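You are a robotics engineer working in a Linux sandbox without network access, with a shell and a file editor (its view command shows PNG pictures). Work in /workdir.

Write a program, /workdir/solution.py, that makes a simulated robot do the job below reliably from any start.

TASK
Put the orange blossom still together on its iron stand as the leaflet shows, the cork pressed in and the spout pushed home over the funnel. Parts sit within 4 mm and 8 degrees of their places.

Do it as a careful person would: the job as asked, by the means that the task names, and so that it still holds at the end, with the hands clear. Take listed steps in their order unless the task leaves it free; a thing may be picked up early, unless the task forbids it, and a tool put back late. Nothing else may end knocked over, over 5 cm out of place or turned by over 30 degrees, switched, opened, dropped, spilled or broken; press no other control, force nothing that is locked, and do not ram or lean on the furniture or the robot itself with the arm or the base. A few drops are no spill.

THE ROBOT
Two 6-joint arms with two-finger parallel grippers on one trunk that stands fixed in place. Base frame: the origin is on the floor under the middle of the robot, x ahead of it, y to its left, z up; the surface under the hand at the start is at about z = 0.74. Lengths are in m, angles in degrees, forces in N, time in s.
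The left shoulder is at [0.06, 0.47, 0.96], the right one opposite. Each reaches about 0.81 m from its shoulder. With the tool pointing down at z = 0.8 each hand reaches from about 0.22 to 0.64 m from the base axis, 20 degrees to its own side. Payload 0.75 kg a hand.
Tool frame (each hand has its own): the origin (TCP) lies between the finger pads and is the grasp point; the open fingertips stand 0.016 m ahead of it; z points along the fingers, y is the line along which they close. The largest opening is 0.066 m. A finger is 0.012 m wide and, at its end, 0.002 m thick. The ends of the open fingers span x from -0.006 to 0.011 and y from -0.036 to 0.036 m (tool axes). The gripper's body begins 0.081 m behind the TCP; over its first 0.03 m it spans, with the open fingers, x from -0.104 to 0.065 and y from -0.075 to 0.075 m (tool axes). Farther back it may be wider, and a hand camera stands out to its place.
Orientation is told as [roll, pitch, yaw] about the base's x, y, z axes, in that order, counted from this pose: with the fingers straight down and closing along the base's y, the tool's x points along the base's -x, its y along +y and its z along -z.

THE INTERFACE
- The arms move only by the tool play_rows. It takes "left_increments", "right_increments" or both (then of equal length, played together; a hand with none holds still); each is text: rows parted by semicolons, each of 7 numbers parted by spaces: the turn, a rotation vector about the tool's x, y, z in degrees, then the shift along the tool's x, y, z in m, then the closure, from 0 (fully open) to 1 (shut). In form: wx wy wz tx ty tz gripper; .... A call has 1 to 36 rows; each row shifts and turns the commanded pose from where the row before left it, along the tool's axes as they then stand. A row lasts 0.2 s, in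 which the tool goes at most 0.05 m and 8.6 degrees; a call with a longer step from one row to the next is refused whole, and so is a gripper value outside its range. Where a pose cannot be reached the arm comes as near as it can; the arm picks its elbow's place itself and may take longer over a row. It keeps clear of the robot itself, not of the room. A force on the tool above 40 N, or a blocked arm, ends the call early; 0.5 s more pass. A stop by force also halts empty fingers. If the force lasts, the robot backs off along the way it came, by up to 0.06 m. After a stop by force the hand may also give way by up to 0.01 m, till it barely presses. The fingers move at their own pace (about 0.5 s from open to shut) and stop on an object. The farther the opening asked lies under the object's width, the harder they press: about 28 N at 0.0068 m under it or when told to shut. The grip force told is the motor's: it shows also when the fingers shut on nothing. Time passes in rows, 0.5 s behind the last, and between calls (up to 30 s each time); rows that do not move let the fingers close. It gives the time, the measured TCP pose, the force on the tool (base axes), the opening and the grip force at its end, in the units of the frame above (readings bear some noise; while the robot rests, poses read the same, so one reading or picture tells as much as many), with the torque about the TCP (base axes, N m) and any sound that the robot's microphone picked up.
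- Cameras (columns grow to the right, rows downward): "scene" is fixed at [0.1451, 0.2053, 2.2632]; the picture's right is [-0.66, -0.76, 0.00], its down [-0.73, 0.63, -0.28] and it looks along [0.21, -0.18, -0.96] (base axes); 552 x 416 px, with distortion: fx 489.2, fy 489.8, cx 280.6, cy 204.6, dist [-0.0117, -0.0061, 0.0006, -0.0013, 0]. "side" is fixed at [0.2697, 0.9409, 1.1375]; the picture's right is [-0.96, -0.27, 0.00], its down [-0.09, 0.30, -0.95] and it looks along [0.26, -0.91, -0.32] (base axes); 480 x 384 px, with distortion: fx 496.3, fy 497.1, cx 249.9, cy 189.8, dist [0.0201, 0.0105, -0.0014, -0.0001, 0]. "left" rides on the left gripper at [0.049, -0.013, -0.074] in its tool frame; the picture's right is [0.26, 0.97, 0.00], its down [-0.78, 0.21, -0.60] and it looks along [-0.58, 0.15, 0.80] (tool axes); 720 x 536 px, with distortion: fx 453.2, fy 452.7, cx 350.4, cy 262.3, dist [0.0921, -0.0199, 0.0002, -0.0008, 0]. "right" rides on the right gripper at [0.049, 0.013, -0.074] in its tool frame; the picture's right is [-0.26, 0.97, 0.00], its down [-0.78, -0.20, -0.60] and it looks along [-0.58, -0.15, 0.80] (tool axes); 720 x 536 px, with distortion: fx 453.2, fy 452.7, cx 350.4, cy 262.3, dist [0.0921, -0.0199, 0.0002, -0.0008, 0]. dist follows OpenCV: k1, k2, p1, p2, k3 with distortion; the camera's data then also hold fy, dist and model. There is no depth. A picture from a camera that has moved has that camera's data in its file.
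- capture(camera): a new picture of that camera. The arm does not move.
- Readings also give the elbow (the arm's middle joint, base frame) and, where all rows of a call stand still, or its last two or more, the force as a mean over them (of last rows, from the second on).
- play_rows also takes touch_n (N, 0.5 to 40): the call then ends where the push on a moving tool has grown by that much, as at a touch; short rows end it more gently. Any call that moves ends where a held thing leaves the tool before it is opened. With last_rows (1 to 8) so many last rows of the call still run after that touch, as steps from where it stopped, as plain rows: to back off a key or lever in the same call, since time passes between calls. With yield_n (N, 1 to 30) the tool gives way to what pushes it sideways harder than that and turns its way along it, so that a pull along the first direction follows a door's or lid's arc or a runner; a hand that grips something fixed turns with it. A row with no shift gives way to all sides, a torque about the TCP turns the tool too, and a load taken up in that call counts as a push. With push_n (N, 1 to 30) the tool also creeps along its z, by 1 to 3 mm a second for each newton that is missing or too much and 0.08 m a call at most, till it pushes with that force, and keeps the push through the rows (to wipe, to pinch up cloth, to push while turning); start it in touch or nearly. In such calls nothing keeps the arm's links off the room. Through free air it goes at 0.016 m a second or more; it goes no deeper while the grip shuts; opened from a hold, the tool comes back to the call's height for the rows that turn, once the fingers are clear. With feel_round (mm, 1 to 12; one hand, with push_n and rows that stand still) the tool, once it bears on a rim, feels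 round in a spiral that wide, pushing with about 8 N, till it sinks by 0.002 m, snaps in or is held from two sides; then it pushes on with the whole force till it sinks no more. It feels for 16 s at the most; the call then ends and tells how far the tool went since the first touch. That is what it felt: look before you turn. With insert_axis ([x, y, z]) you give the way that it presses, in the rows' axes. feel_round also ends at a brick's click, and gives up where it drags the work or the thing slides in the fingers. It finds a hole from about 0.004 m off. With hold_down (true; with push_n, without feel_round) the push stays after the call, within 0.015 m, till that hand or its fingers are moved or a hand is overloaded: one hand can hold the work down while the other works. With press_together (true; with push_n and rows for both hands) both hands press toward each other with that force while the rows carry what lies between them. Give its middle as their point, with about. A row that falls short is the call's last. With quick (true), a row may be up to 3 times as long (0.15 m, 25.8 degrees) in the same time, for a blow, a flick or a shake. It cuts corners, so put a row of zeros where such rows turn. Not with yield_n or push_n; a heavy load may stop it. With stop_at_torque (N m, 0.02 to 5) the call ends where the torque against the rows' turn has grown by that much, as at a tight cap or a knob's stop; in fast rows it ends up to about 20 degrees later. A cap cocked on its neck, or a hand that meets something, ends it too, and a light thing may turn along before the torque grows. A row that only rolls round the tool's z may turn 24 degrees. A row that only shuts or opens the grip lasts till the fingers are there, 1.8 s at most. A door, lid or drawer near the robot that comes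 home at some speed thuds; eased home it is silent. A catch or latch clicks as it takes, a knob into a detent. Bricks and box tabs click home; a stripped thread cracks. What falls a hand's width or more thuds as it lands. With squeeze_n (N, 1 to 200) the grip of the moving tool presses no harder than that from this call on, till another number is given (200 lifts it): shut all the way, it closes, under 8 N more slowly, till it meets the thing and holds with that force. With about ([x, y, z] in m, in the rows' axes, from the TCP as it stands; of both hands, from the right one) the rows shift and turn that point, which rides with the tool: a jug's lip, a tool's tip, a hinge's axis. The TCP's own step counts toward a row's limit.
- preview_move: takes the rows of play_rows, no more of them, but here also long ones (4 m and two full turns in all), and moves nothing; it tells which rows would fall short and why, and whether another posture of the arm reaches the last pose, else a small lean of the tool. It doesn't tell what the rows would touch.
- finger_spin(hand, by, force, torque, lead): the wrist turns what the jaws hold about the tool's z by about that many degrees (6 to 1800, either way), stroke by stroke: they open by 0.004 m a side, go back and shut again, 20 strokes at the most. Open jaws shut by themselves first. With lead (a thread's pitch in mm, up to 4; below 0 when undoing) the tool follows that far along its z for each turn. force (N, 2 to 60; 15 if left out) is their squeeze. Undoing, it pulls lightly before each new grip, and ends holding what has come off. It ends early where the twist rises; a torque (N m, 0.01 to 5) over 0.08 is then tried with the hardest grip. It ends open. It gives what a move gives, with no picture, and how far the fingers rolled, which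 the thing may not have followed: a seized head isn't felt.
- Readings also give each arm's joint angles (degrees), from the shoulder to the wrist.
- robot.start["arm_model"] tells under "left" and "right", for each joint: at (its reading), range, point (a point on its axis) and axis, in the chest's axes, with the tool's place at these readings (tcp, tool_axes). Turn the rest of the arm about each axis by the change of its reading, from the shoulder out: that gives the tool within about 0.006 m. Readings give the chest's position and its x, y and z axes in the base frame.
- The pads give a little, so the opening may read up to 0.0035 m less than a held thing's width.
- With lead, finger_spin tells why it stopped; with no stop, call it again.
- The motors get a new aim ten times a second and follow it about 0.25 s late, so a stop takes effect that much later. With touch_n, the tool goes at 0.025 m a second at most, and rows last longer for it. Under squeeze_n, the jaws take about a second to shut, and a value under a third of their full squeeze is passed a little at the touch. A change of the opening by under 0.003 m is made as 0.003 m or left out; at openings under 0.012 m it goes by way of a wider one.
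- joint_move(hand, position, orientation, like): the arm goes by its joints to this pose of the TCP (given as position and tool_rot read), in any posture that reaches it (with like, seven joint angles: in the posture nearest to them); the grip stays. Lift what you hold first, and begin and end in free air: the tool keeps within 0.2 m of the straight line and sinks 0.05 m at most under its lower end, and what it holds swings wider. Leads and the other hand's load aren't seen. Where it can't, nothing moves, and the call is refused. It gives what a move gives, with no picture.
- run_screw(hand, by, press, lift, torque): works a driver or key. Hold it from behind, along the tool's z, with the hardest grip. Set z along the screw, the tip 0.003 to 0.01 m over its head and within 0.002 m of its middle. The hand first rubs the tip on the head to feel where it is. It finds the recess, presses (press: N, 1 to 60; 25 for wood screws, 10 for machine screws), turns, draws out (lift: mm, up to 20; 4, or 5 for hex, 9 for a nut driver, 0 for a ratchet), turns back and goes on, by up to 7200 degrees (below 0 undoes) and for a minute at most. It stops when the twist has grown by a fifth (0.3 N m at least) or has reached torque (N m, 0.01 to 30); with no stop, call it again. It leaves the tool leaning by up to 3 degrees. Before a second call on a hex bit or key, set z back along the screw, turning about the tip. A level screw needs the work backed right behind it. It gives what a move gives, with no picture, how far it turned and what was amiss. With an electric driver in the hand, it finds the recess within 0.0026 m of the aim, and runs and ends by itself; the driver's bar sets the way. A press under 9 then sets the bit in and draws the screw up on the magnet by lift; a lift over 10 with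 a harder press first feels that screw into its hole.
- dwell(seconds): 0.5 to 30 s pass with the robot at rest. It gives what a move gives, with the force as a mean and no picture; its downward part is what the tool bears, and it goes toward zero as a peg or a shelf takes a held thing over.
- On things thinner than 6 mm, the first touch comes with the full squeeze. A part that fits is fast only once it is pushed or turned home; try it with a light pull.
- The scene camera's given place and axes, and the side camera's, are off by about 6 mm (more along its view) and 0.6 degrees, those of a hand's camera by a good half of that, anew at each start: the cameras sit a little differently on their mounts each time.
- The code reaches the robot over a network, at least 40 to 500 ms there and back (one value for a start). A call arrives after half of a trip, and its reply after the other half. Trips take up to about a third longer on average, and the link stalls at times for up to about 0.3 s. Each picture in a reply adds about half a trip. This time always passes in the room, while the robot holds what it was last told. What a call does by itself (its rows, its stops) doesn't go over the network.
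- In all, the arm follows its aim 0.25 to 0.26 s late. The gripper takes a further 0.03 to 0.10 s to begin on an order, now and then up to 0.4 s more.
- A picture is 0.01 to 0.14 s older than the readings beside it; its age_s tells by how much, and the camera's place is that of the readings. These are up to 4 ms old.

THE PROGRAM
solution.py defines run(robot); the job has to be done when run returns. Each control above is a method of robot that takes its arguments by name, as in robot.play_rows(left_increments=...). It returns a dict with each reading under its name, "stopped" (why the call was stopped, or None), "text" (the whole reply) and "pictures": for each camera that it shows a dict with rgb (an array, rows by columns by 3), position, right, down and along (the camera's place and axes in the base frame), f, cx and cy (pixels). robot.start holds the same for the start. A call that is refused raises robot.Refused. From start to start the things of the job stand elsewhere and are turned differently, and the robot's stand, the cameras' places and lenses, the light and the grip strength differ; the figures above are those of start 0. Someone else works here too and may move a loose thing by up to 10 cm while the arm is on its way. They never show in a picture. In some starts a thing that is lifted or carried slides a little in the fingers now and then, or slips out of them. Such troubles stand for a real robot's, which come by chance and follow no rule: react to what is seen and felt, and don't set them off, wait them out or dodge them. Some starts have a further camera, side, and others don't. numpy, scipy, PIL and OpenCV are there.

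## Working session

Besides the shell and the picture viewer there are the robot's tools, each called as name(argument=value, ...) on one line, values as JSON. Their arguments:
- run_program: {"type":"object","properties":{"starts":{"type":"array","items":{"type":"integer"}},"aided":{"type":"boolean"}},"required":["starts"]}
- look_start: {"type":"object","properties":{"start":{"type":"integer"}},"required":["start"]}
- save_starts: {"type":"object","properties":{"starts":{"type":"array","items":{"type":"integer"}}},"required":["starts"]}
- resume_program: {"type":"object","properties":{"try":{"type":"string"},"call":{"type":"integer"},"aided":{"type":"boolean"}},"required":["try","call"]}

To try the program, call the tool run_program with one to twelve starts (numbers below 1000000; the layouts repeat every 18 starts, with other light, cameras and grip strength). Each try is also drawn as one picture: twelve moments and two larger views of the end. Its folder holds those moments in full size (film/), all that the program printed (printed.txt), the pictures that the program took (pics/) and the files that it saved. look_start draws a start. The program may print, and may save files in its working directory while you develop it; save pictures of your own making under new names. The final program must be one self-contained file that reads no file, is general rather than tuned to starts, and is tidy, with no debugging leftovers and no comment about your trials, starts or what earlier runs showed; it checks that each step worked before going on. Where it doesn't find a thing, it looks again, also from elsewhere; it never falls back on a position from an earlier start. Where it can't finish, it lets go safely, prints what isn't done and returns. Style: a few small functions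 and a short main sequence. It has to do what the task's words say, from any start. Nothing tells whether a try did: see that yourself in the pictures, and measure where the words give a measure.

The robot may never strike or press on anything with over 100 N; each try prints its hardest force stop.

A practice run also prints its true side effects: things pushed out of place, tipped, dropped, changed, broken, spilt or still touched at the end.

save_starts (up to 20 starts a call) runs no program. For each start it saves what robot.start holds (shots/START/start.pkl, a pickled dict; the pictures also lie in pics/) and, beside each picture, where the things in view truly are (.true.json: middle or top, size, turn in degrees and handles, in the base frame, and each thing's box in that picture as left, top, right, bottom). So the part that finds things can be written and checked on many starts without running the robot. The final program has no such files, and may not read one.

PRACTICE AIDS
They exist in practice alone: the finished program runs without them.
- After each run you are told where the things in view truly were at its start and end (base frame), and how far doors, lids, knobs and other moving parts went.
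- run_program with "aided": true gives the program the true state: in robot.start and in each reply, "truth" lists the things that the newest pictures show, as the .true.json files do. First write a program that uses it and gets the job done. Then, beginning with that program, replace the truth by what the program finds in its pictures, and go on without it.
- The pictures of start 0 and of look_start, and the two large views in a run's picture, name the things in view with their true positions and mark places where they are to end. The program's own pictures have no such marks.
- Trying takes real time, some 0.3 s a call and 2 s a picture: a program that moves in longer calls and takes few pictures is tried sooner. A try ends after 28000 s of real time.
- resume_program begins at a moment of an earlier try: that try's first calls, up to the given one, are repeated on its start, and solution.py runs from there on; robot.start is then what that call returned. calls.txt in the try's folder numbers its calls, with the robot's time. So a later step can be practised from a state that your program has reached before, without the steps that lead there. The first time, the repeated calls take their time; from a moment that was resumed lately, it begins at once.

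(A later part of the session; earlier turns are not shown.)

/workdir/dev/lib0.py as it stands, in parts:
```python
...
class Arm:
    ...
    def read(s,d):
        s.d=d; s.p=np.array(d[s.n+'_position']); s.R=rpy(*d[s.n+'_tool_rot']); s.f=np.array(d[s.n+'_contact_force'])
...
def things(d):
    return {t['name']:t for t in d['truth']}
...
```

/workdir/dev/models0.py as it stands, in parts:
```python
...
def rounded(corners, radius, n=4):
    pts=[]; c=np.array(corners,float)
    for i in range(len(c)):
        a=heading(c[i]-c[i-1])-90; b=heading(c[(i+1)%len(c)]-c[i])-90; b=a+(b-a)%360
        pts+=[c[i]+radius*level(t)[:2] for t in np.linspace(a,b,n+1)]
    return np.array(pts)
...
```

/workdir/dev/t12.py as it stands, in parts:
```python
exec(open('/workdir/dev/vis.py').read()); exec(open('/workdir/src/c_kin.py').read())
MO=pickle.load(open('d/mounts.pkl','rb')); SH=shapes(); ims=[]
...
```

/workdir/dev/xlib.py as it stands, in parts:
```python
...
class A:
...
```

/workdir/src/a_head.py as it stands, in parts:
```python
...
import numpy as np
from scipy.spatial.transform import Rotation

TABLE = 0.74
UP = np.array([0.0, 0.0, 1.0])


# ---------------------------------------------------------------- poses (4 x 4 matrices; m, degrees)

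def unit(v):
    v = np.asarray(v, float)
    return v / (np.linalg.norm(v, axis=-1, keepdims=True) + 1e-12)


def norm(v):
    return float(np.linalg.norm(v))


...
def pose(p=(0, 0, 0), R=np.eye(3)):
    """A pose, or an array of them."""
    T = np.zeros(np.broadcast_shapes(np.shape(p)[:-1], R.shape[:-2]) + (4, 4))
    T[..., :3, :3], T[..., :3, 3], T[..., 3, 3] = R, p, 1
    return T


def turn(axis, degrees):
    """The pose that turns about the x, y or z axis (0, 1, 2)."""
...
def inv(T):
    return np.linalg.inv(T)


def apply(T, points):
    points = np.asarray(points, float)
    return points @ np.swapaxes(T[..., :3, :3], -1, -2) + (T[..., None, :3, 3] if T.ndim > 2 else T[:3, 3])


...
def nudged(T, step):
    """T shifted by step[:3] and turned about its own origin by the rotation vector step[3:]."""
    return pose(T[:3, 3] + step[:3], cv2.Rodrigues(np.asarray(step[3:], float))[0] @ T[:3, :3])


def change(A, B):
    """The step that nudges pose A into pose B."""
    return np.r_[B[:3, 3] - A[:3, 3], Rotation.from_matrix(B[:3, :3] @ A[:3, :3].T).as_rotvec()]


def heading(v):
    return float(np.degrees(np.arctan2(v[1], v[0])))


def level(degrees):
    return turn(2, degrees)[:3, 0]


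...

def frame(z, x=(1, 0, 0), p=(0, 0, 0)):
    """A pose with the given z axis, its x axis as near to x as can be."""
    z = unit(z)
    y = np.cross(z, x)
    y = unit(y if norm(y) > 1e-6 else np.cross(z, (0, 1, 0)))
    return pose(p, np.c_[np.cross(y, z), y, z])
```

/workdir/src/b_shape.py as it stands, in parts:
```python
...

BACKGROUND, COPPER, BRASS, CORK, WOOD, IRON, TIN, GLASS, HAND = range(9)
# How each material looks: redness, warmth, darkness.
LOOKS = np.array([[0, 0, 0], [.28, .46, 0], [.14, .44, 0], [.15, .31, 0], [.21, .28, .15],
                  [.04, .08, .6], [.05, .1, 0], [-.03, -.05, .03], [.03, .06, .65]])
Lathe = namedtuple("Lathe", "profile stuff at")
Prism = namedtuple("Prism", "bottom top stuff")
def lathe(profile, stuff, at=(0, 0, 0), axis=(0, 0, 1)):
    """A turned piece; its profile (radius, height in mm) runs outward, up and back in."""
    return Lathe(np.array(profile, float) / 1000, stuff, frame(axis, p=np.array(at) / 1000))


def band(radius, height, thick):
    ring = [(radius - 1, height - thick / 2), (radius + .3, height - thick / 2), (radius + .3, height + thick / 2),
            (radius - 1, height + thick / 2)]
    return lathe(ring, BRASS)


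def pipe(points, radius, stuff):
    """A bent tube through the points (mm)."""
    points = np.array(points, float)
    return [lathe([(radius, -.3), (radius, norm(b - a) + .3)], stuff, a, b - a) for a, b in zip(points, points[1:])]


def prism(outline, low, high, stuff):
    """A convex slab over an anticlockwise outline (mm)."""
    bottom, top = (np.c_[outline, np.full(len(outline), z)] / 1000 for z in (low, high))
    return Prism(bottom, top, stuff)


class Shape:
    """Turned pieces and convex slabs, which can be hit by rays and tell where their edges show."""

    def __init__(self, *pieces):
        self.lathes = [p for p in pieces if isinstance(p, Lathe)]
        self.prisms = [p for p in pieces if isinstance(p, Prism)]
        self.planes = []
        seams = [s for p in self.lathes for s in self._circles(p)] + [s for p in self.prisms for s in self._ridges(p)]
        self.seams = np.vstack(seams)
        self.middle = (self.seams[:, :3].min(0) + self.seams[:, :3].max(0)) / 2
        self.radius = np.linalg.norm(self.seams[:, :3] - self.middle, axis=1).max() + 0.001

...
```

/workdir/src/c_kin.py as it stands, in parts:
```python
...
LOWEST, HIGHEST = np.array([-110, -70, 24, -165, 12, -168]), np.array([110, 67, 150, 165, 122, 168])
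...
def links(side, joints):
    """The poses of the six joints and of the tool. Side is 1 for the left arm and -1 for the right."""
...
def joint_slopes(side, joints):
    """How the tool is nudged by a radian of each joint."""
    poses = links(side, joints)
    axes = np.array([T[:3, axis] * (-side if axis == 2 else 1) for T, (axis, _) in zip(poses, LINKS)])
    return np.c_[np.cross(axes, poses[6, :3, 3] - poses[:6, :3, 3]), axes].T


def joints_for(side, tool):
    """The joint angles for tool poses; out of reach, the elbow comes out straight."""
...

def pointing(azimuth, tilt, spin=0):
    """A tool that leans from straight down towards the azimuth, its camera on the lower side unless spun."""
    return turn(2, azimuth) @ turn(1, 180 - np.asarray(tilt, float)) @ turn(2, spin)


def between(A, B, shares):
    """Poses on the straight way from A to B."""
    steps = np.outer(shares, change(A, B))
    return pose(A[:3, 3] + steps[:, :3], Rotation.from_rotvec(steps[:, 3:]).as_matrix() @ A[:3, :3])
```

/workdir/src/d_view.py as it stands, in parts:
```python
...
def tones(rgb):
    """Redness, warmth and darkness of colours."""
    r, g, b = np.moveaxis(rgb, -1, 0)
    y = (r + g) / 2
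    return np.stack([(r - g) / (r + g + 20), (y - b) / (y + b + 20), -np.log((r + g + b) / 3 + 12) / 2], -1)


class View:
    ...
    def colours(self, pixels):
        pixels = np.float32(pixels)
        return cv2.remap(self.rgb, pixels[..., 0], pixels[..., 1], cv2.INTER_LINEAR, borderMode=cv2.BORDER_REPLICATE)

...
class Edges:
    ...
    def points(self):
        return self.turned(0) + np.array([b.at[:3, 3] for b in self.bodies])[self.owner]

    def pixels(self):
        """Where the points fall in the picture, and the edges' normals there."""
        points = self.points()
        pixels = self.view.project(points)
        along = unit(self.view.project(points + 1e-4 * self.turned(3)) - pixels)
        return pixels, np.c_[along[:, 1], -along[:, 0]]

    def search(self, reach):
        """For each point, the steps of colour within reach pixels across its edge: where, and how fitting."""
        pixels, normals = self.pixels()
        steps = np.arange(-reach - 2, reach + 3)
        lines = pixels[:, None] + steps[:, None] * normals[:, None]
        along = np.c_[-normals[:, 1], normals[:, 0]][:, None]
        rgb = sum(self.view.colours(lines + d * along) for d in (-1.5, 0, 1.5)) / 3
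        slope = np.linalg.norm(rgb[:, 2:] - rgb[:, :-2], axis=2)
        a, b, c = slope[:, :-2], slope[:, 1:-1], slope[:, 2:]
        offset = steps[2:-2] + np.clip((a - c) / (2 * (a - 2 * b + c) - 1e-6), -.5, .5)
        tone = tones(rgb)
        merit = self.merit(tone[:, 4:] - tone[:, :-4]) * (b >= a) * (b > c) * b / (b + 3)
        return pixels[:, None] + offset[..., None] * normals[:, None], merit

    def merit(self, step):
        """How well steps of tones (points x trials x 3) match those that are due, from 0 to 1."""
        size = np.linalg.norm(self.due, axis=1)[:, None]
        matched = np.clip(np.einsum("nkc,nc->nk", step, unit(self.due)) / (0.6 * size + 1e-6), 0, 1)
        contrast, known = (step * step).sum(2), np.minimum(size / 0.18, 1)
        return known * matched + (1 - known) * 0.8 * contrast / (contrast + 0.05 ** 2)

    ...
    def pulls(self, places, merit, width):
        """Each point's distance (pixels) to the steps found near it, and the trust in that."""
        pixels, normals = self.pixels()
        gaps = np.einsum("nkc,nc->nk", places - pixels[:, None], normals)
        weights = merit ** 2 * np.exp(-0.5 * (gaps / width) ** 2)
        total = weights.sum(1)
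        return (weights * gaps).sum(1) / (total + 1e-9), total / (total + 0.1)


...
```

View /workdir/v/a.png

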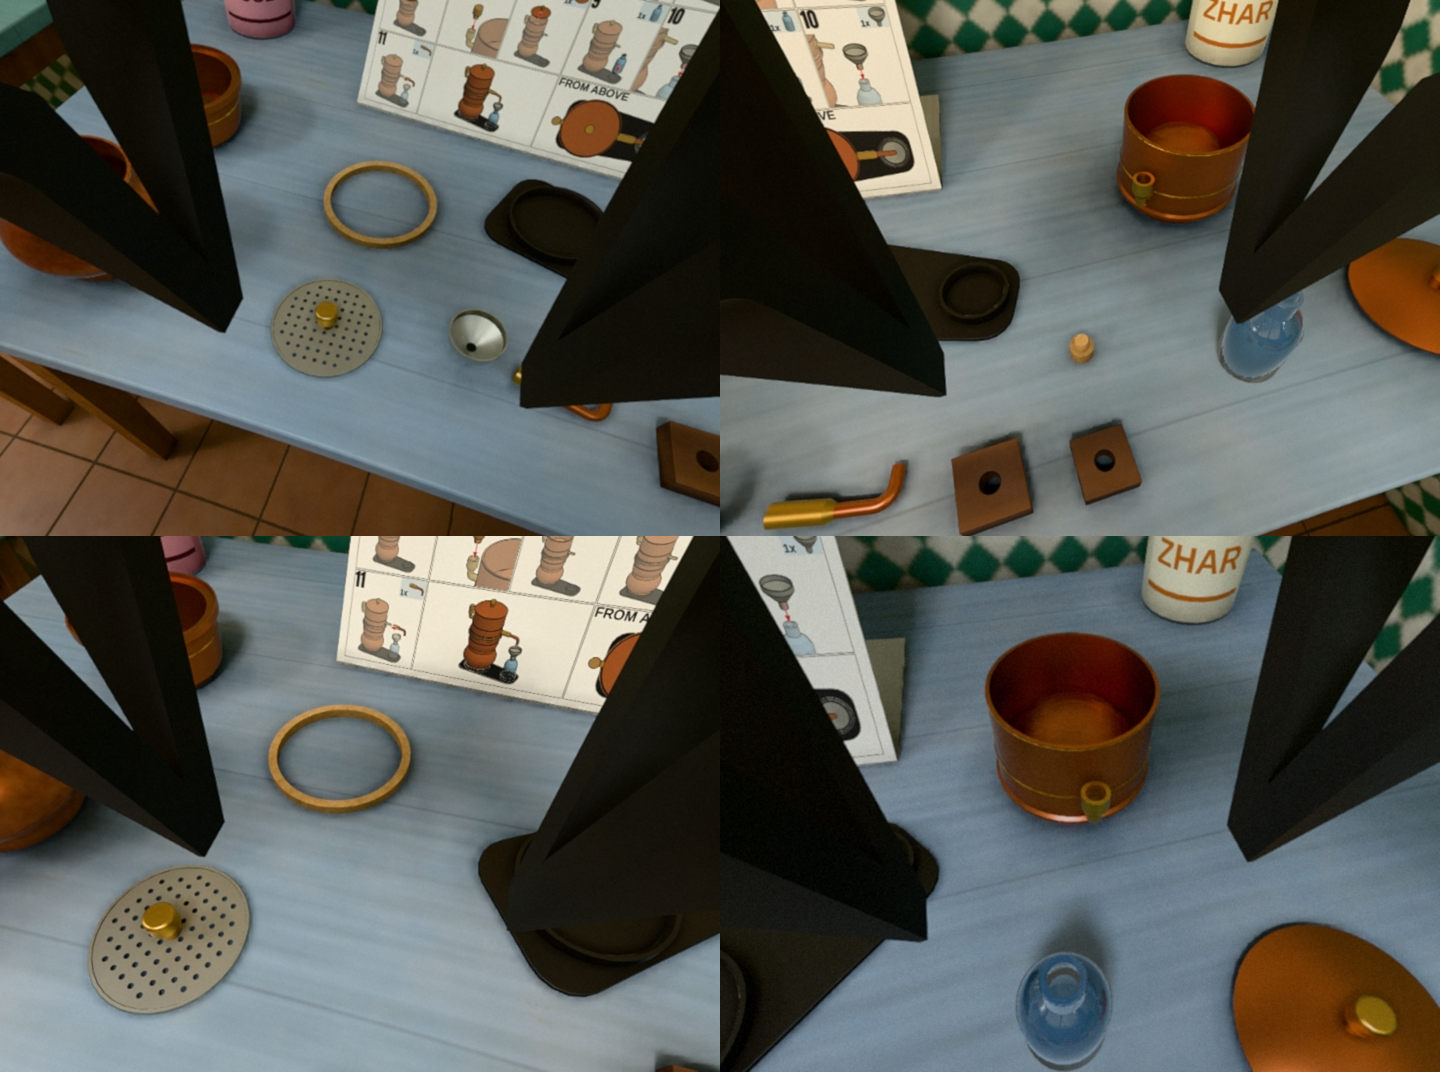

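```bash
cd /workdir && mkdir -p old && cp -r src old/src0 && sed -i 's#/workdir/'"'"'+f#/workdir/'"'"'+f.replace("src/","old/src0/")#' dev/vis.py && head -3 dev/vis.py
python3 - <<'E'
s=open('/workdir/src/a_head.py').read()
s=s.replace('''from scipy.spatial.transform import Rotation
''','''from scipy.spatial import ConvexHull, cKDTree
from scipy.spatial.transform import Rotation
''').replace('''UP = np.array([0.0, 0.0, 1.0])
''','''UP = np.array([0.0, 0.0, 1.0])


class Trouble(Exception):
    """A step did not go as it should."""
''')
s=s.replace('''def frame(z''','''def between(A, B, shares):
    """Poses on the straight way from A to B."""
    steps = np.outer(shares, change(A, B))
    return pose(A[:3, 3] + steps[:, :3], Rotation.from_rotvec(steps[:, 3:]).as_matrix() @ A[:3, :3])


def pointing(azimuth, tilt, spin=0):
    """A tool that leans from straight down towards the azimuth, its camera on the lower side unless spun."""
    return turn(2, azimuth) @ turn(1, 180 - np.asarray(tilt, float)) @ turn(2, spin)


def grid(*values):
    """All combinations of the values, as one array for each."""
    return [g.ravel() for g in np.meshgrid(*values, indexing="ij")]


def mm(x, y, z):
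    return pose(np.stack(np.broadcast_arrays(x, y, z), -1) / 1000)


def frame(z''')
open('/workdir/src/a_head.py','w').write(s)
s=open('/workdir/src/c_kin.py').read()
s=s[:s.index('\n\ndef pointing')]
open('/workdir/src/c_kin.py','w').write(s)
s=open('/workdir/src/b_shape.py').read()
s=s.replace('''class Shape:''','''def rounded(corners, radius):
    """The outline that runs round anticlockwise corners at a distance."""
    corners = np.array(corners, float)
    outward = [heading(b - a) - 90 for a, b in zip(np.roll(corners, 1, 0), corners)]
    return np.array([c + radius * level(t)[:2] for c, a, b in zip(corners, outward, np.roll(outward, -1))
                     for t in np.linspace(a, a + (b - a) % 360, 5)])


def thinned(points, apart):
    return points[np.unique(np.round(points / apart), axis=0, return_index=True)[1]]


def skin(piece):
    """Points all over a turned piece."""
    line = np.vstack([np.linspace(a, b, 2 + int(norm(b - a) / 0.005)) for a, b in zip(piece.profile, piece.profile[1:])])
    phi, i = grid(np.linspace(0, 2 * np.pi, 120), range(len(line)))
    return apply(piece.at, np.c_[line[i, 0] * np.cos(phi), line[i, 0] * np.sin(phi), line[i, 1]])


class Shape:''')
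s=s.replace('''        self.middle = (self''','''        self.skin = thinned(np.vstack([self.seams[:, :3], *map(skin, self.lathes)]), 0.003)
        self.middle = (self''')
open('/workdir/src/b_shape.py','w').write(s)
E
cat > src/c_parts.py <<'E'


# ---------------------------------------------------------------- the things on the table (mm)

# Grips are tool poses in a part's frame, on a place of the given width. Rests are the ways in which it
# can lie on the table, the usual one first. Its seat is its pose on its support, reached from the entry.
Kind = namedtuple("Kind", "shape rests grips width support seat entry", defaults=[None] * 5)
PAD = mm(3, 0, 8)
SEATS = (-60, 90)
CUP = (-86.2, 0, 80)


def grips(radius, heights, tilts, back=0):
    """Grips all round a part's axis that close along its radius."""
    around, height, tilt, way, spin = grid(range(0, 360, 10), heights, tilts, (90, -90) if radius else (90,), (0, 180))
    return turn(2, around) @ mm(radius, 0, height) @ pointing(way, tilt, spin) @ mm(0, 0, -back) @ inv(PAD)


def sleeve_grips():
    side, roll, tilt, spin = grid((90, -90), (-30, -15, 0, 15, 30), range(-30, 61, 10), (0, 180))
    return mm(24, 0, 0) @ turn(0, side + roll) @ pointing(180, tilt, spin) @ mm(0, 0, -4) @ inv(PAD)


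def knob(low, high, top, stuff):
    return lathe([(7, low), (7, high)], stuff), lathe([(0, high), (10.7, high), (10.7, top - 1.5), (9.2, top), (0, top)], BRASS)


def seat_ring(x, outer, inner):
    profile = [(outer + .5, 4.4), (outer, 4.4), (outer, 16.8), (inner, 16.8), (inner - 2.2, 11.8), (inner - 2.2, 4.4), (inner - 2.7, 4.4)]
    return lathe(profile, IRON, (x, 0, 0))


def block(half, height):
    square = half * np.array([(-1, -1), (1, -1), (1, 1), (-1, 1)])
    return Shape(prism(square, 0, height, WOOD), lathe([(8, height), (8, height + .1), (7.9, height + .1), (7.9, height)], WOOD))


UPRIGHT = pose()
STEEP = (20, 30, 40, 50)
KINDS = {
    "stand": Kind(
        Shape(prism(rounded([(-100.5, -33.9), (100.5, -17.5), (100.5, 17.5), (-100.5, 33.9)], 29.5), 0, 4.4, IRON),
              seat_ring(SEATS[0], 56.1, 53.1), seat_ring(SEATS[1], 33.5, 31)),
        [UPRIGHT], np.vstack([mm(x, 0, 0) @ grips(r, [16.5], STEEP) for x, r in zip(SEATS, (54, 32))]), 5),
    "boiler": Kind(
        Shape(lathe([(0, 0), (47.9, 0), (47.9, 14), (58.4, 25), (68.4, 39.5), (70.5, 54.8), (65.3, 71.5), (56.3, 83.6),
                     (56.1, 100), (52.9, 100), (52.9, 90)], COPPER)),
        [UPRIGHT], grips(54.5, [95], STEEP), 3.2, "stand", mm(SEATS[0], 0, 4.4), mm(0, 0, 12.4)),
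    "pan": Kind(
        Shape(lathe([(48.3, 0), (50, 0), (50, 15), (64.7, 15), (64.7, 64.4), (72.7, 65), (72.7, 73), (72, 73), (70.2, 69),
                     (61, 69), (61, 16), (48.2, 16), (48.2, 0), (48.3, 0)], COPPER), band(64.7, 45.9, 2.5)),
        [UPRIGHT], grips(66.8, [66], STEEP), 11.7, "boiler", mm(0, 0, 85), mm(0, 0, 15)),
    "sieve": Kind(
        Shape(lathe([(0, 0), (55.4, 0), (55.4, 3.4), (0, 3.4)], TIN), *knob(3.4, 16.7, 31, BRASS)),
        [UPRIGHT], grips(0, [26], (0, 10, 20, 25, 30, 35)), 21.4, "pan", mm(0, 0, 16), mm(0, 0, 57)),
    "ring": Kind(
        Shape(lathe([(61, 0), (68, 0), (68, 10), (60.2, 10), (60.2, 0), (61, 0)], CORK)),
        [UPRIGHT], grips(64.1, [14], STEEP), 7.8, "pan", mm(0, 0, 69), mm(0, 0, 4)),
    "cooler": Kind(
        Shape(lathe([(0, 0), (57.1, 0), (58.3, 5.6), (58.3, 16.9), (68.9, 16.9), (68.9, 21.5), (66.1, 24.1), (66.1, 105),
                     (62.9, 105), (62.9, 30)], COPPER), band(66.1, 50.1, 2),
              lathe([(8.8, 64), (8.8, 70), (4.7, 70), (4.7, 104), (3.7, 106), (0, 106)], BRASS, (0, 0, 31.9), (1, 0, 0)),
              *pipe([(-65, 0, 47), (-80.2, 0, 47), (-84.4, 0, 48.8), (-86.2, 0, 53), (-86.2, 0, 61)], 5.9, BRASS),
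              lathe([(5.9, -20), (10.4, -15), (10.4, 0), (7.3, 0), (7.3, -15), (0, -15)], BRASS, CUP)),
        [UPRIGHT], grips(64.5, [96], STEEP), 3.2, "pan", mm(0, 0, 62.1), mm(0, 0, 17)),
    "cork": Kind(
        Shape(lathe([(0, 0), (5.8, 0), (7, 3.5), (7, 11.4), (11, 11.4), (11, 27), (0, 27)], CORK)),
        [mm(0, 0, 27) @ turn(0, 180), mm(0, 0, 11) @ turn(1, 90) @ mm(0, 0, -16)],
        grips(0, [18, 21], range(30, 151, 15), 3), 22, "cooler", mm(*CUP) @ mm(0, 0, -11.4), mm(0, 0, 11.4)),
    "lid": Kind(
        Shape(lathe([(0, 0), (58.8, 0), (58.8, 7.1), (68, 7.1), (68, 8.8), (46, 17.4), (20, 22), (0, 24)], COPPER),
              *knob(23, 35.6, 50, COPPER)),
        [UPRIGHT], grips(0, [45], (10, *STEEP)), 21.2, "cooler", mm(0, 0, 98), mm(0, 0, 7)),
    "bottle": Kind(
        Shape(lathe([(0, 0), (26.8, 0), (26.8, 59.8), (21.8, 73.7), (11.4, 83.6), (11.4, 104), (7.8, 104), (7.8, 83.6)], GLASS)),
        [UPRIGHT, mm(0, 0, 26.8) @ turn(1, 90) @ mm(0, 0, -50)], grips(0, [96], range(10, 81, 10)), 22.8,
        "stand", mm(SEATS[1], 0, 4.4), mm(0, 0, 12.4)),
    "funnel": Kind(
        Shape(lathe([(0, 0), (5.6, 0), (7, 4.1), (7, 12.7), (25.5, 35.7), (25.5, 46), (24.2, 46), (24.2, 37), (4.8, 19.7),
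                     (4.8, 1)], TIN)),
        [UPRIGHT, mm(0, 0, 18.5) @ turn(1, 62) @ mm(0, 0, -28), mm(0, 0, 8.5)], grips(0, [41], range(10, 81, 10)), 51,
        "bottle", mm(0, 0, 90.3), mm(0, 0, 13.7)),
    "spout": Kind(
        Shape(lathe([(0, 30), (6.5, 30), (6.5, 0), (8.5, 0), (8.5, 36.6), (5, 43)], BRASS, axis=(1, 0, 0)),
              *pipe([(43, 0, 0), (65.4, 0, 0), (70.8, 0, -1.1), (75.5, 0, -4.2), (78.6, 0, -8.8), (79.7, 0, -14.3)], 5, COPPER),
              lathe([(5, 14.3), (5, 27), (0, 27)], COPPER, (79.7, 0, 0), (0, 0, -1))),
        [mm(0, 0, 8.2) @ turn(0, side) @ mm(-43, 0, 5) for side in (90, -90)], sleeve_grips(), 17,
        "cooler", mm(70, 0, 31.9), mm(36, 0, 0)),
    "cork block": Kind(block(22, 18), [UPRIGHT]),
    "funnel block": Kind(block(25, 22), [UPRIGHT]),
}
ORDER = ("boiler", "pan", "sieve", "ring", "cooler", "cork", "lid", "bottle", "funnel", "spout")
NOT_ROUND = ("stand", "cooler", "spout", "cork block", "funnel block")
E
cat >> src/c_kin.py <<'E'


def finger(side):
    def end(x0, x1, y0, y1, z):
        return np.array([(x0, side * y0, z), (x1, side * y0, z), (x1, side * y1, z), (x0, side * y1, z)])[::side] / 1000
    return Prism(end(-30.3, 25, 8, 37.8, -65), end(-1.2, 8.9, 0, 1.5, 16.1), HAND)


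def hand_balls(side, gap):
    """Balls that fill the hand, the fingers' first: rows of x, y, z in the tool's frame, radius and room wanted."""
    balls = [(*(f.top[i] + share * (f.bottom[i] - f.top[i]) + (0, way * gap / 2, 0)), 0.004 * share, 0.003 + 0.012 * share)
             for way in (1, -1) for f in [finger(way)] for i in range(4) for share in (0, .06, .14, .25, .4, .55, .7, .85, 1)]
    body = [(0, y, -96, 23) for y in range(-58, 59, 29)] + [(56, -13 * side, -83, 14), (36, -13 * side, -100, 12)]
    body += [(-82, 0, -97, 28), (-45, 0, -115, 16), (0, 0, -130, 30), (0, 0, -165, 36), (0, 0, -200, 42)]
    return np.vstack([balls, np.c_[body, np.full(len(body), 20)] / 1000])


FINGER_BALLS = 72
FOREARM_BALLS = np.array([(0, 0, z, 0.036, 0.03) for z in np.arange(0, 0.27, 0.045)])


def camera_mount(side):
    return frame((-0.5774, 0.1528 * side, 0.802), (0.2563 * side, 0.9666, 0), (0.0487, -0.013 * side, -0.0737))
E
python3 - <<'E'
import json
for s in (5,12,14):
    t=json.load(open(f'/workdir/shots/{s}/pics/000_scene.true.json'))['things']
    print([x for x in t if 'funnel' in x['name']])
E
```

```text
import pickle,json,glob,time
for f in ('src/a_head.py','src/b_shape.py','src/d_view.py','dev/models0.py'): exec(open('/workdir/'+f.replace("src/","old/src0/")).read())
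def draw(view,edges=None,trust=None,scale=1,rot=True,base=None):
[{'name': 'tin funnel', 'centre': [0.298, -0.058, 0.756], 'size': [0.052, 0.049, 0.046], 'yaw': -57.0, 'tilt': 62, 'foot_top_z': [0.716, 0.795], 'box': [228, 160, 246, 178]}, {'name': 'funnel block', 'centre': [0.345, -0.065, 0.751], 'size': [0.05, 0.05, 0.022], 'yaw': -90.0, 'tilt': 0, 'foot_top_z': [0.74, 0.762], 'box': [231, 174, 255, 197]}]
[{'name': 'tin funnel', 'centre': [0.36, -0.203, 0.756], 'size': [0.052, 0.049, 0.046], 'yaw': -93.0, 'tilt': 62, 'foot_top_z': [0.714, 0.798], 'box': [306, 246, 325, 266]}, {'name': 'funnel block', 'centre': [0.41, -0.197, 0.751], 'size': [0.05, 0.05, 0.022], 'yaw': -85.0, 'tilt': 0, 'foot_top_z': [0.74, 0.762], 'box': [298, 226, 321, 249]}]
[{'name': 'tin funnel', 'centre': [0.461, -0.107, 0.767], 'size': [0.052, 0.049, 0.046], 'yaw': -81.0, 'tilt': 0, 'foot_top_z': [0.744, 0.79], 'box': [274, 227, 291, 246]}, {'name': 'funnel block', 'centre': [0.461, -0.107, 0.751], 'size': [0.05, 0.05, 0.022], 'yaw': -81.0, 'tilt': 0, 'foot_top_z': [0.74, 0.762], 'box': [271, 228, 289, 251]}]
```

```bash
cd /workdir && sed -i 's/mm(0, 0, 18.5) @ turn(1, 62)/mm(0, 0, 18.8) @ turn(1, 62)/; s/mm(0, 0, 8.5)\], grips/mm(0, 0, 4)], grips/' src/c_parts.py && rm src/d_view.py && cat > src/d_things.py <<'E'


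# ---------------------------------------------------------------- poses that are known only so well

def spread(shift, degrees):
    """Standard deviations of a pose: mm along and degrees about three axes."""
    return np.r_[np.broadcast_to(shift, 3) / 1000, np.radians(np.broadcast_to(degrees, 3))]


class Doubt:
    """The joint covariance of all things' poses, six states for each: a Kalman filter's memory."""

    def __init__(self):
        self.P, self.things = np.zeros((0, 0)), []

    def add(self, thing):
        self.things.append(thing)
        self.P = np.pad(self.P, (0, 6))
        return slice(len(self.P) - 6, len(self.P))

    def correct(self, step):
        for thing in self.things:
            if step[thing.slot].any():
                thing.correct(step[thing.slot])

    def save(self):
        return self.P.copy(), [(thing.parent, thing.local) for thing in self.things]

    def restore(self, saved):
        self.P = saved[0].copy()
        for thing, (parent, local) in zip(self.things, saved[1]):
            thing.parent, thing.local = parent, local


class Thing:
    """A pose that rides on its parent's, or lies in the room, perhaps with a shape."""

    def __init__(self, doubt, parent=None, local=UPRIGHT, unsure=0, shape=None):
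        self.doubt, self.shape, self.slot = doubt, shape, doubt.add(self)
        self.put(parent, local, unsure)

    def put(self, parent, local, unsure):
        self.parent, self.local = parent, local
        self.loosen(unsure, kept=0)

    def loosen(self, unsure, kept=1):
        P = self.doubt.P
        P[self.slot] *= kept
        P[:, self.slot] *= kept
        P[self.slot, self.slot] += np.diag(np.broadcast_to(unsure, 6) ** 2)

    def correct(self, step):
        self.local = nudged(self.local, step)

    @property
    def at(self):
        return self.parent.at @ self.local if self.parent else self.local

    def own_slopes(self):
        return np.kron(np.eye(2), self.parent.at[:3, :3]) if self.parent else np.eye(6)

    def slopes(self):
        """How each state of the filter nudges this pose."""
        J = np.zeros((6, len(self.doubt.P)))
        if self.parent:
            J = self.parent.slopes()
            J[:3] += np.cross(J[3:].T, self.at[:3, 3] - self.parent.at[:3, 3]).T
        J[:, self.slot] = self.own_slopes()
        return J

    def cast(self, eye, rays):
        at = self.at
        return self.shape.cast(apply(inv(at), eye), rays @ at[:3, :3])


class Joints(Thing):
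    """An arm's joints; what is unsure is how far their true angles lie off the readings."""

    def __init__(self, doubt, side):
        self.side, self.read, self.known = side, np.zeros(6), (None, None)
        super().__init__(doubt, Thing(doubt, unsure=spread(3.5, 0.1)), np.zeros(6), np.radians([1, 1, 1, 2.2, 2.2, 2.2]))

    def correct(self, step):
        self.local = self.local + np.degrees(step)

    @property
    def angles(self):
        return self.read + self.local

    def geometry(self):
        angles = self.angles
        if not np.array_equal(angles, self.known[0]):
            self.known = angles, (links(self.side, angles)[6], joint_slopes(self.side, angles))
        return self.known[1]

    @property
    def at(self):
        return self.parent.at @ self.geometry()[0]

    def own_slopes(self):
        return self.geometry()[1]


class Part(Thing):
    """A thing on the table. It is lost while its place is not known."""

    def __init__(self, doubt, name):
        self.name, self.kind, self.lost = name, KINDS[name], True
        super().__init__(doubt, shape=self.kind.shape, local=pose((0, 0, -1)))

    def skin(self):
        return apply(self.at, self.shape.skin)

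    def middle(self):
        return apply(self.at, self.shape.middle)


class Balls:
    """Rows of x, y, z and radius that can hide things from a camera."""

    def __init__(self, balls):
        self.balls = balls

    def cast(self, eye, rays):
        offset = self.balls[:, :3] - eye
        along = rays @ offset.T
        hit = (along > 0) & ((offset * offset).sum(1) - along * along < self.balls[:, 3] ** 2)
        return np.where(hit, along - self.balls[:, 3], np.inf).min(1), np.full(len(rays), UNKNOWN)
E
cat > src/e_view.py <<'E'


# ---------------------------------------------------------------- fitting shapes to pictures

def tones(rgb):
    """Redness, warmth and darkness of colours."""
    r, g, b = np.moveaxis(rgb, -1, 0)
    y = (r + g) / 2
    return np.stack([(r - g) / (r + g + 20), (y - b) / (y + b + 20), -np.log((r + g + b) / 3 + 12) / 2], -1)


def sample(image, pixels):
    pixels = np.float32(pixels)
    return cv2.remap(image, pixels[..., 0], pixels[..., 1], cv2.INTER_LINEAR, borderMode=cv2.BORDER_REPLICATE)


class View:
    """A picture without distortion, and the lens that took it."""

    def __init__(self, picture, lens):
        self.lens, self.blurred = lens, {}
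        self.K = np.array([[picture["f"], 0, picture["cx"]], [0, picture.get("fy", picture["f"]), picture["cy"]], [0, 0, 1]])
        self.size = np.array(picture["rgb"].shape[1::-1])
        maps = cv2.initUndistortRectifyMap(self.K, np.array(picture.get("dist", np.zeros(5)), float), None, self.K,
                                           tuple(self.size), cv2.CV_32FC1)
        rgb = cv2.remap(np.float32(picture["rgb"]), *maps, cv2.INTER_CUBIC, borderMode=cv2.BORDER_REPLICATE)
        self.rgb = np.maximum(cv2.GaussianBlur(rgb, (0, 0), 0.6), 0)

    @property
    def eye(self):
        return self.lens.at[:3, 3]

    def tones(self, blur):
        if blur not in self.blurred:
            self.blurred[blur] = cv2.GaussianBlur(tones(self.rgb), (0, 0), blur)
        return self.blurred[blur]

    def project(self, points):
        p = apply(inv(self.lens.at), points) @ self.K.T
        return p[..., :2] / np.maximum(p[..., 2:], 1e-3)

    def rays(self, pixels):
        return unit(np.c_[pixels, np.ones(len(pixels))] @ np.linalg.inv(self.K).T) @ self.lens.at[:3, :3].T

    def inside(self, pixels, margin=8):
        return ((pixels > margin) & (pixels < self.size - 1 - margin)).all(-1)

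    def cast(self, things, pixels):
        """Distance and material of the nearest of the things at each pixel."""
        eye, rays = self.eye, self.rays(pixels)
        far, stuff = np.array([thing.cast(eye, rays) for thing in things]).swapaxes(0, 1)
        return far.min(0), np.where(np.isfinite(far.min(0)), stuff[far.argmin(0), np.arange(len(pixels))], BACKGROUND).astype(int)


class Edges:
    """Points on the edges of a thing that a view should show, with the step of tones due at each."""

    def __init__(self, view, thing, others=(), apart=4):
        self.view, self.thing = view, thing
        eye = apply(inv(thing.at), view.eye)
        self.local = thing.shape.edges(eye, max(1, round(1000 * apart * norm(thing.shape.middle - eye) / view.K[0, 0])))
        whole = len(self.local)
        self.local = self.local[view.inside(view.project(self.points()))]
        proud = self.points() + 0.0003 * self.turned(6)
        everything = [thing, *(other for other in others if other is not thing)]
        self.local = self.local[view.cast(everything, view.project(proud))[0] > np.linalg.norm(proud - view.eye, axis=1) - 0.0005]
        pixels, normals = self.pixels()
        before, after = view.cast(everything, np.vstack([pixels - normals, pixels + normals]))[1].reshape(2, -1)
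        usable = (np.maximum(before, after) != BACKGROUND) & (np.maximum(before, after) != UNKNOWN)
        self.local, self.due = self.local[usable], (LOOKS[after] - LOOKS[before])[usable]
        self.weights = np.minimum(np.linalg.norm(self.due, axis=1) + 0.15, 0.6)
        self.length, self.share = apart * len(self.local), len(self.local) / max(whole, 1)

    def turned(self, column):
        return self.local[:, column:column + 3] @ self.thing.at[:3, :3].T

    def points(self):
        return apply(self.thing.at, self.local[:, :3])

    def pixels(self):
        """Where the points fall in the picture, and the edges' normals there."""
        points = self.points()
        pixels = self.view.project(points)
        along = unit(self.view.project(points + 1e-4 * self.turned(3)) - pixels)
        return pixels, np.c_[along[:, 1], -along[:, 0]]

    def merit(self, step):
        """How well steps of tones (points x trials x 3) match those that are due, from 0 to 1."""
        size = np.linalg.norm(self.due, axis=1)[:, None]
        matched = np.clip(np.einsum("nkc,nc->nk", step, unit(self.due)) / (0.6 * size + 1e-6), 0, 1)
        contrast, known = (step * step).sum(2), np.minimum(size / 0.18, 1)
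        return known * matched + (1 - known) * 0.8 * contrast / (contrast + 0.05 ** 2)

    def search(self, reach):
        """For each point, the steps of colour within reach pixels across its edge: where, and how fitting."""
        pixels, normals = self.pixels()
        steps = np.arange(-reach - 2, reach + 3)
        lines = pixels[:, None] + steps[:, None] * normals[:, None]
        along = np.c_[-normals[:, 1], normals[:, 0]][:, None]
        rgb = sum(sample(self.view.rgb, lines + d * along) for d in (-1.5, 0, 1.5)) / 3
        slope = np.linalg.norm(rgb[:, 2:] - rgb[:, :-2], axis=2)
        a, b, c = slope[:, :-2], slope[:, 1:-1], slope[:, 2:]
        offset = steps[2:-2] + np.clip((a - c) / (2 * (a - 2 * b + c) - 1e-6), -.5, .5)
        tone = tones(rgb)
        merit = self.merit(tone[:, 4:] - tone[:, :-4]) * (b >= a) * (b > c) * b / (b + 3)
        return pixels[:, None] + offset[..., None] * normals[:, None], merit

    def pulls(self, places, merit, width):
        """Each point's distance (pixels) to the steps found near it, and the trust in that."""
        pixels, normals = self.pixels()
        gaps = np.einsum("nkc,nc->nk", places - pixels[:, None], normals)
        weights = merit ** 2 * np.exp(-0.5 * (gaps / width) ** 2)
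        total = weights.sum(1)
        return (weights * gaps).sum(1) / (total + 1e-9), total / (total + 0.1)

    def shifts(self, reach, count):
        """The best few shifts (pixels) that lay the points on fitting steps of colour, and their scores."""
        pixels, normals = self.pixels()
        blur = max(1, round(reach / 16))
        line = np.arange(-reach, reach + 1e-6, 1.5 * blur)
        trials = np.c_[*grid(line, line)]
        before, after = (sample(self.view.tones(blur), pixels[:, None] + trials + d * blur * normals[:, None]) for d in (-1.5, 1.5))
        score = np.float32(self.weights @ self.merit(after - before) / self.weights.sum())
        peaks = np.flatnonzero(score >= cv2.dilate(score.reshape(len(line), -1), np.ones((5, 5), np.uint8)).ravel())
        return [(score[i], trials[i]) for i in peaks[np.argsort(-score[peaks])[:count]]]

    def slopes(self):
        """How each state of the filter moves each point across its edge, in pixels."""
        lens, points = self.view.lens, self.points()
        x, y, z = apply(inv(lens.at), points).T
        n = self.pixels()[1] * np.diag(self.view.K)[:2]
        push = (np.c_[n, -(n[:, 0] * x + n[:, 1] * y) / z] / z[:, None]) @ lens.at[:3, :3].T
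        return (np.c_[push, np.cross(self.turned(0), push)] @ self.thing.slopes()
                - np.c_[push, np.cross(points - lens.at[:3, 3], push)] @ lens.slopes())

    def vagueness(self):
        """By how many pixels the points may lie off."""
        J = self.slopes()
        return float(np.sqrt(np.percentile(((J @ self.thing.doubt.P) * J).sum(1), 90)))

    def agreement(self):
        """The share of the edges that the picture bears out."""
        return float(self.weights @ self.pulls(*self.search(3), 1.2)[1] / self.weights.sum()) if self.length else 0.0


def refine(view, thing, others, widest, shift=None):
    """Corrects all poses till the thing's edges lie on those in the picture; gives their agreement."""
    doubt = thing.doubt
    moved, P = np.zeros(len(doubt.P)), doubt.P

    def pull(edges, gaps, weights):
        J = edges.slopes()
        A = (J.T * weights) @ J
        after = np.linalg.solve(np.eye(len(moved)) + doubt.P @ A, doubt.P)
        step = after @ (J.T @ (weights * gaps) + A @ moved) - moved
        doubt.correct(step)
        moved[:] += step
        return (after + after.T) / 2

    for width in [w for w in (11, 7, 4.5, 3, 1.8, 1.1) if w <= max(widest, 1.8)]:
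        edges = Edges(view, thing, others, max(4, 1.5 * width))
        if shift is not None:
            pull(edges, edges.pixels()[1] @ shift, np.full(len(edges.local), 0.02))
            edges, shift = Edges(view, thing, others, max(4, 1.5 * width)), None
        if len(edges.local) < 4:
            return 0.0
        steps = edges.search(int(2 * width + 1))
        for _ in range(3):
            gaps, trust = edges.pulls(*steps, width)
            P = pull(edges, gaps, trust / (width + 0.7) ** 2)
    surprise = moved @ np.linalg.solve(doubt.P + 1e-12 * np.eye(len(moved)), moved)
    doubt.P = P
    return edges.agreement() - 0.004 * max(0, surprise - 25)


def track(view, thing, others):
    """Fits a thing that should be about where it is thought to be; gives the agreement of the best fit."""
    edges, doubt = Edges(view, thing, others, 7), thing.doubt
    vague = edges.vagueness()
    trials = [(min(2.5 * vague, 11), None)]
    if vague > 4:
        trials += [(7, shift) for _, shift in edges.shifts(min(2.5 * vague, 70), 2)]
    before, fits = doubt.save(), []
    for widest, shift in trials:
        doubt.restore(before)
        fits.append((refine(view, thing, others, widest, shift), doubt.save()))
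    score, after = max(fits, key=lambda fit: fit[0])
    doubt.restore(after if score > FAIR else before)
    return score
E
python3 - <<'E'
s=open('/workdir/src/b_shape.py').read()
s=s.replace("GLASS, HAND = range(9)","GLASS, HAND, UNKNOWN = range(10)").replace("[.03, .06, .65]])","[.03, .06, .65], [0, 0, 0]])")
open('/workdir/src/b_shape.py','w').write(s)
E
cat > src/f_arm.py <<'E'


# ---------------------------------------------------------------- the arms

WIDEST = 0.066
PLAY = np.array([0.12, 0.8, 0.3, 0.15, 0.15, 0.15])   # degrees that friction holds each joint off its command
WOBBLE = spread(1.5, 0.4)                             # what the joints' offsets leave unexplained


def read_pose(reply, name):
    R = Rotation.from_euler("xyz", reply[name + "_tool_rot"], degrees=True).as_matrix()
    return pose(reply[name + "_position"], R @ np.diag([-1.0, 1, -1]))


class Arm:
    """An arm with its hand and camera. It is steered in true joint angles, with friction and sag made up for."""

    def __init__(self, doubt, name, side, reply):
        self.name, self.side, self.joints = name, side, Joints(doubt, side)
        self.tool = Thing(doubt, self.joints, unsure=WOBBLE)
        self.lens = Thing(doubt, self.tool, camera_mount(side), spread(3, 0.3))
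        self.fingers = [Thing(doubt, self.tool, shape=Shape(finger(way))) for way in (1, -1)]
        self.aim, self.sag, self.slack = read_pose(reply, name), np.zeros(6), np.zeros(6)
        self.opening, self.held = WIDEST, None
        self.joints.read = joints_for(side, self.aim)
        self.read(reply)

    def read(self, reply):
        before = self.joints.at
        self.joints.read, self.gap = joints_for(self.side, read_pose(reply, self.name)), reply[self.name + "_finger_gap"]
        step = change(before, self.joints.at)
        kept = np.exp(-norm(step[:3]) / 0.4 - norm(step[3:]) / 2)
        self.tool.local = nudged(UPRIGHT, kept * change(UPRIGHT, self.tool.local))
        self.tool.loosen(WOBBLE * np.sqrt(1 - kept ** 2), kept)
        for jaw, way in zip(self.fingers, (1, -1)):
            jaw.put(self.tool, pose((0, way * self.gap / 2, 0)), spread((0, 0.2, 0), 0))

    def solve(self, tools):
        """The joint angles that put the tool at these poses."""
        return joints_for(self.side, inv(self.joints.parent.at) @ tools @ inv(self.tool.local))

    def leeway(self, angles):
        """By how many degrees the joints keep within their limits."""
        return np.minimum(angles - LOWEST, HIGHEST - angles).min(-1)

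    def balls(self, angles, gap, load=None):
        """The balls that fill hand and forearm, then points of a load: their places, radii and the room wanted."""
        poses = self.joints.parent.at @ links(self.side, angles)
        hand = hand_balls(self.side, gap)
        if load is not None:
            hand = np.vstack([hand, np.c_[load, np.zeros(len(load)), np.full(len(load), 0.012)]])
        places = np.concatenate([apply(poses[..., 6, :, :] @ self.tool.local, hand[:, :3]),
                                 apply(poses[..., 2, :, :], FOREARM_BALLS[:, :3])], -2)
        return places, *np.vstack([hand, FOREARM_BALLS])[:, 3:].T

    def bulk(self):
        """The arm as it stands, without its fingers: rows of x, y, z and radius."""
        places, radii, _ = self.balls(self.joints.angles, self.gap)
        return np.c_[places, radii][FINGER_BALLS:]

    def commands(self, path):
        """The poses to command for a path of joint angles."""
        commands = []
        for before, angles in zip([self.joints.angles, *path], path):
            self.slack = np.clip(self.slack + (angles - before) / 0.05, -1, 1)
            commands.append(angles - self.joints.local + self.sag + PLAY * self.slack)
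        return links(self.side, np.array(commands))[:, 6]

    def rows(self, commands):
        rows = []
        for command in commands:
            step = change(UPRIGHT, inv(self.aim) @ command)
            self.aim = command
            rows.append(" ".join(f"{v:.6f}" for v in (*np.degrees(step[3:]), *step[:3], 1 - self.opening / WIDEST)))
        return rows

    def line(self, tool, pace=0.01):
        """Joint angles along the straight way to a pose, at most pace metres apart."""
        step = change(self.tool.at, tool)
        count = int(max(norm(step[:3]), norm(step[3:]) * 0.2) / pace) + 1
        return self.solve(between(self.tool.at, tool, np.arange(1, count + 1) / count))


def in_short_steps(starts, paths):
    """Paths of poses of equal length, with more poses put in wherever a step of one is too long for a row."""
    longer = [[] for _ in paths]
    for poses in zip(*paths):
        steps = [change(a, b) for a, b in zip(starts, poses)]
        count = int(max(max(norm(s[:3]) / 0.045, np.degrees(norm(s[3:])) / 8) for s in steps)) + 1
        for path, a, b in zip(longer, starts, poses):
            path.extend(between(a, b, np.arange(1, count + 1) / count))
        starts = poses
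    return longer
E
```

```text
(no output)
```

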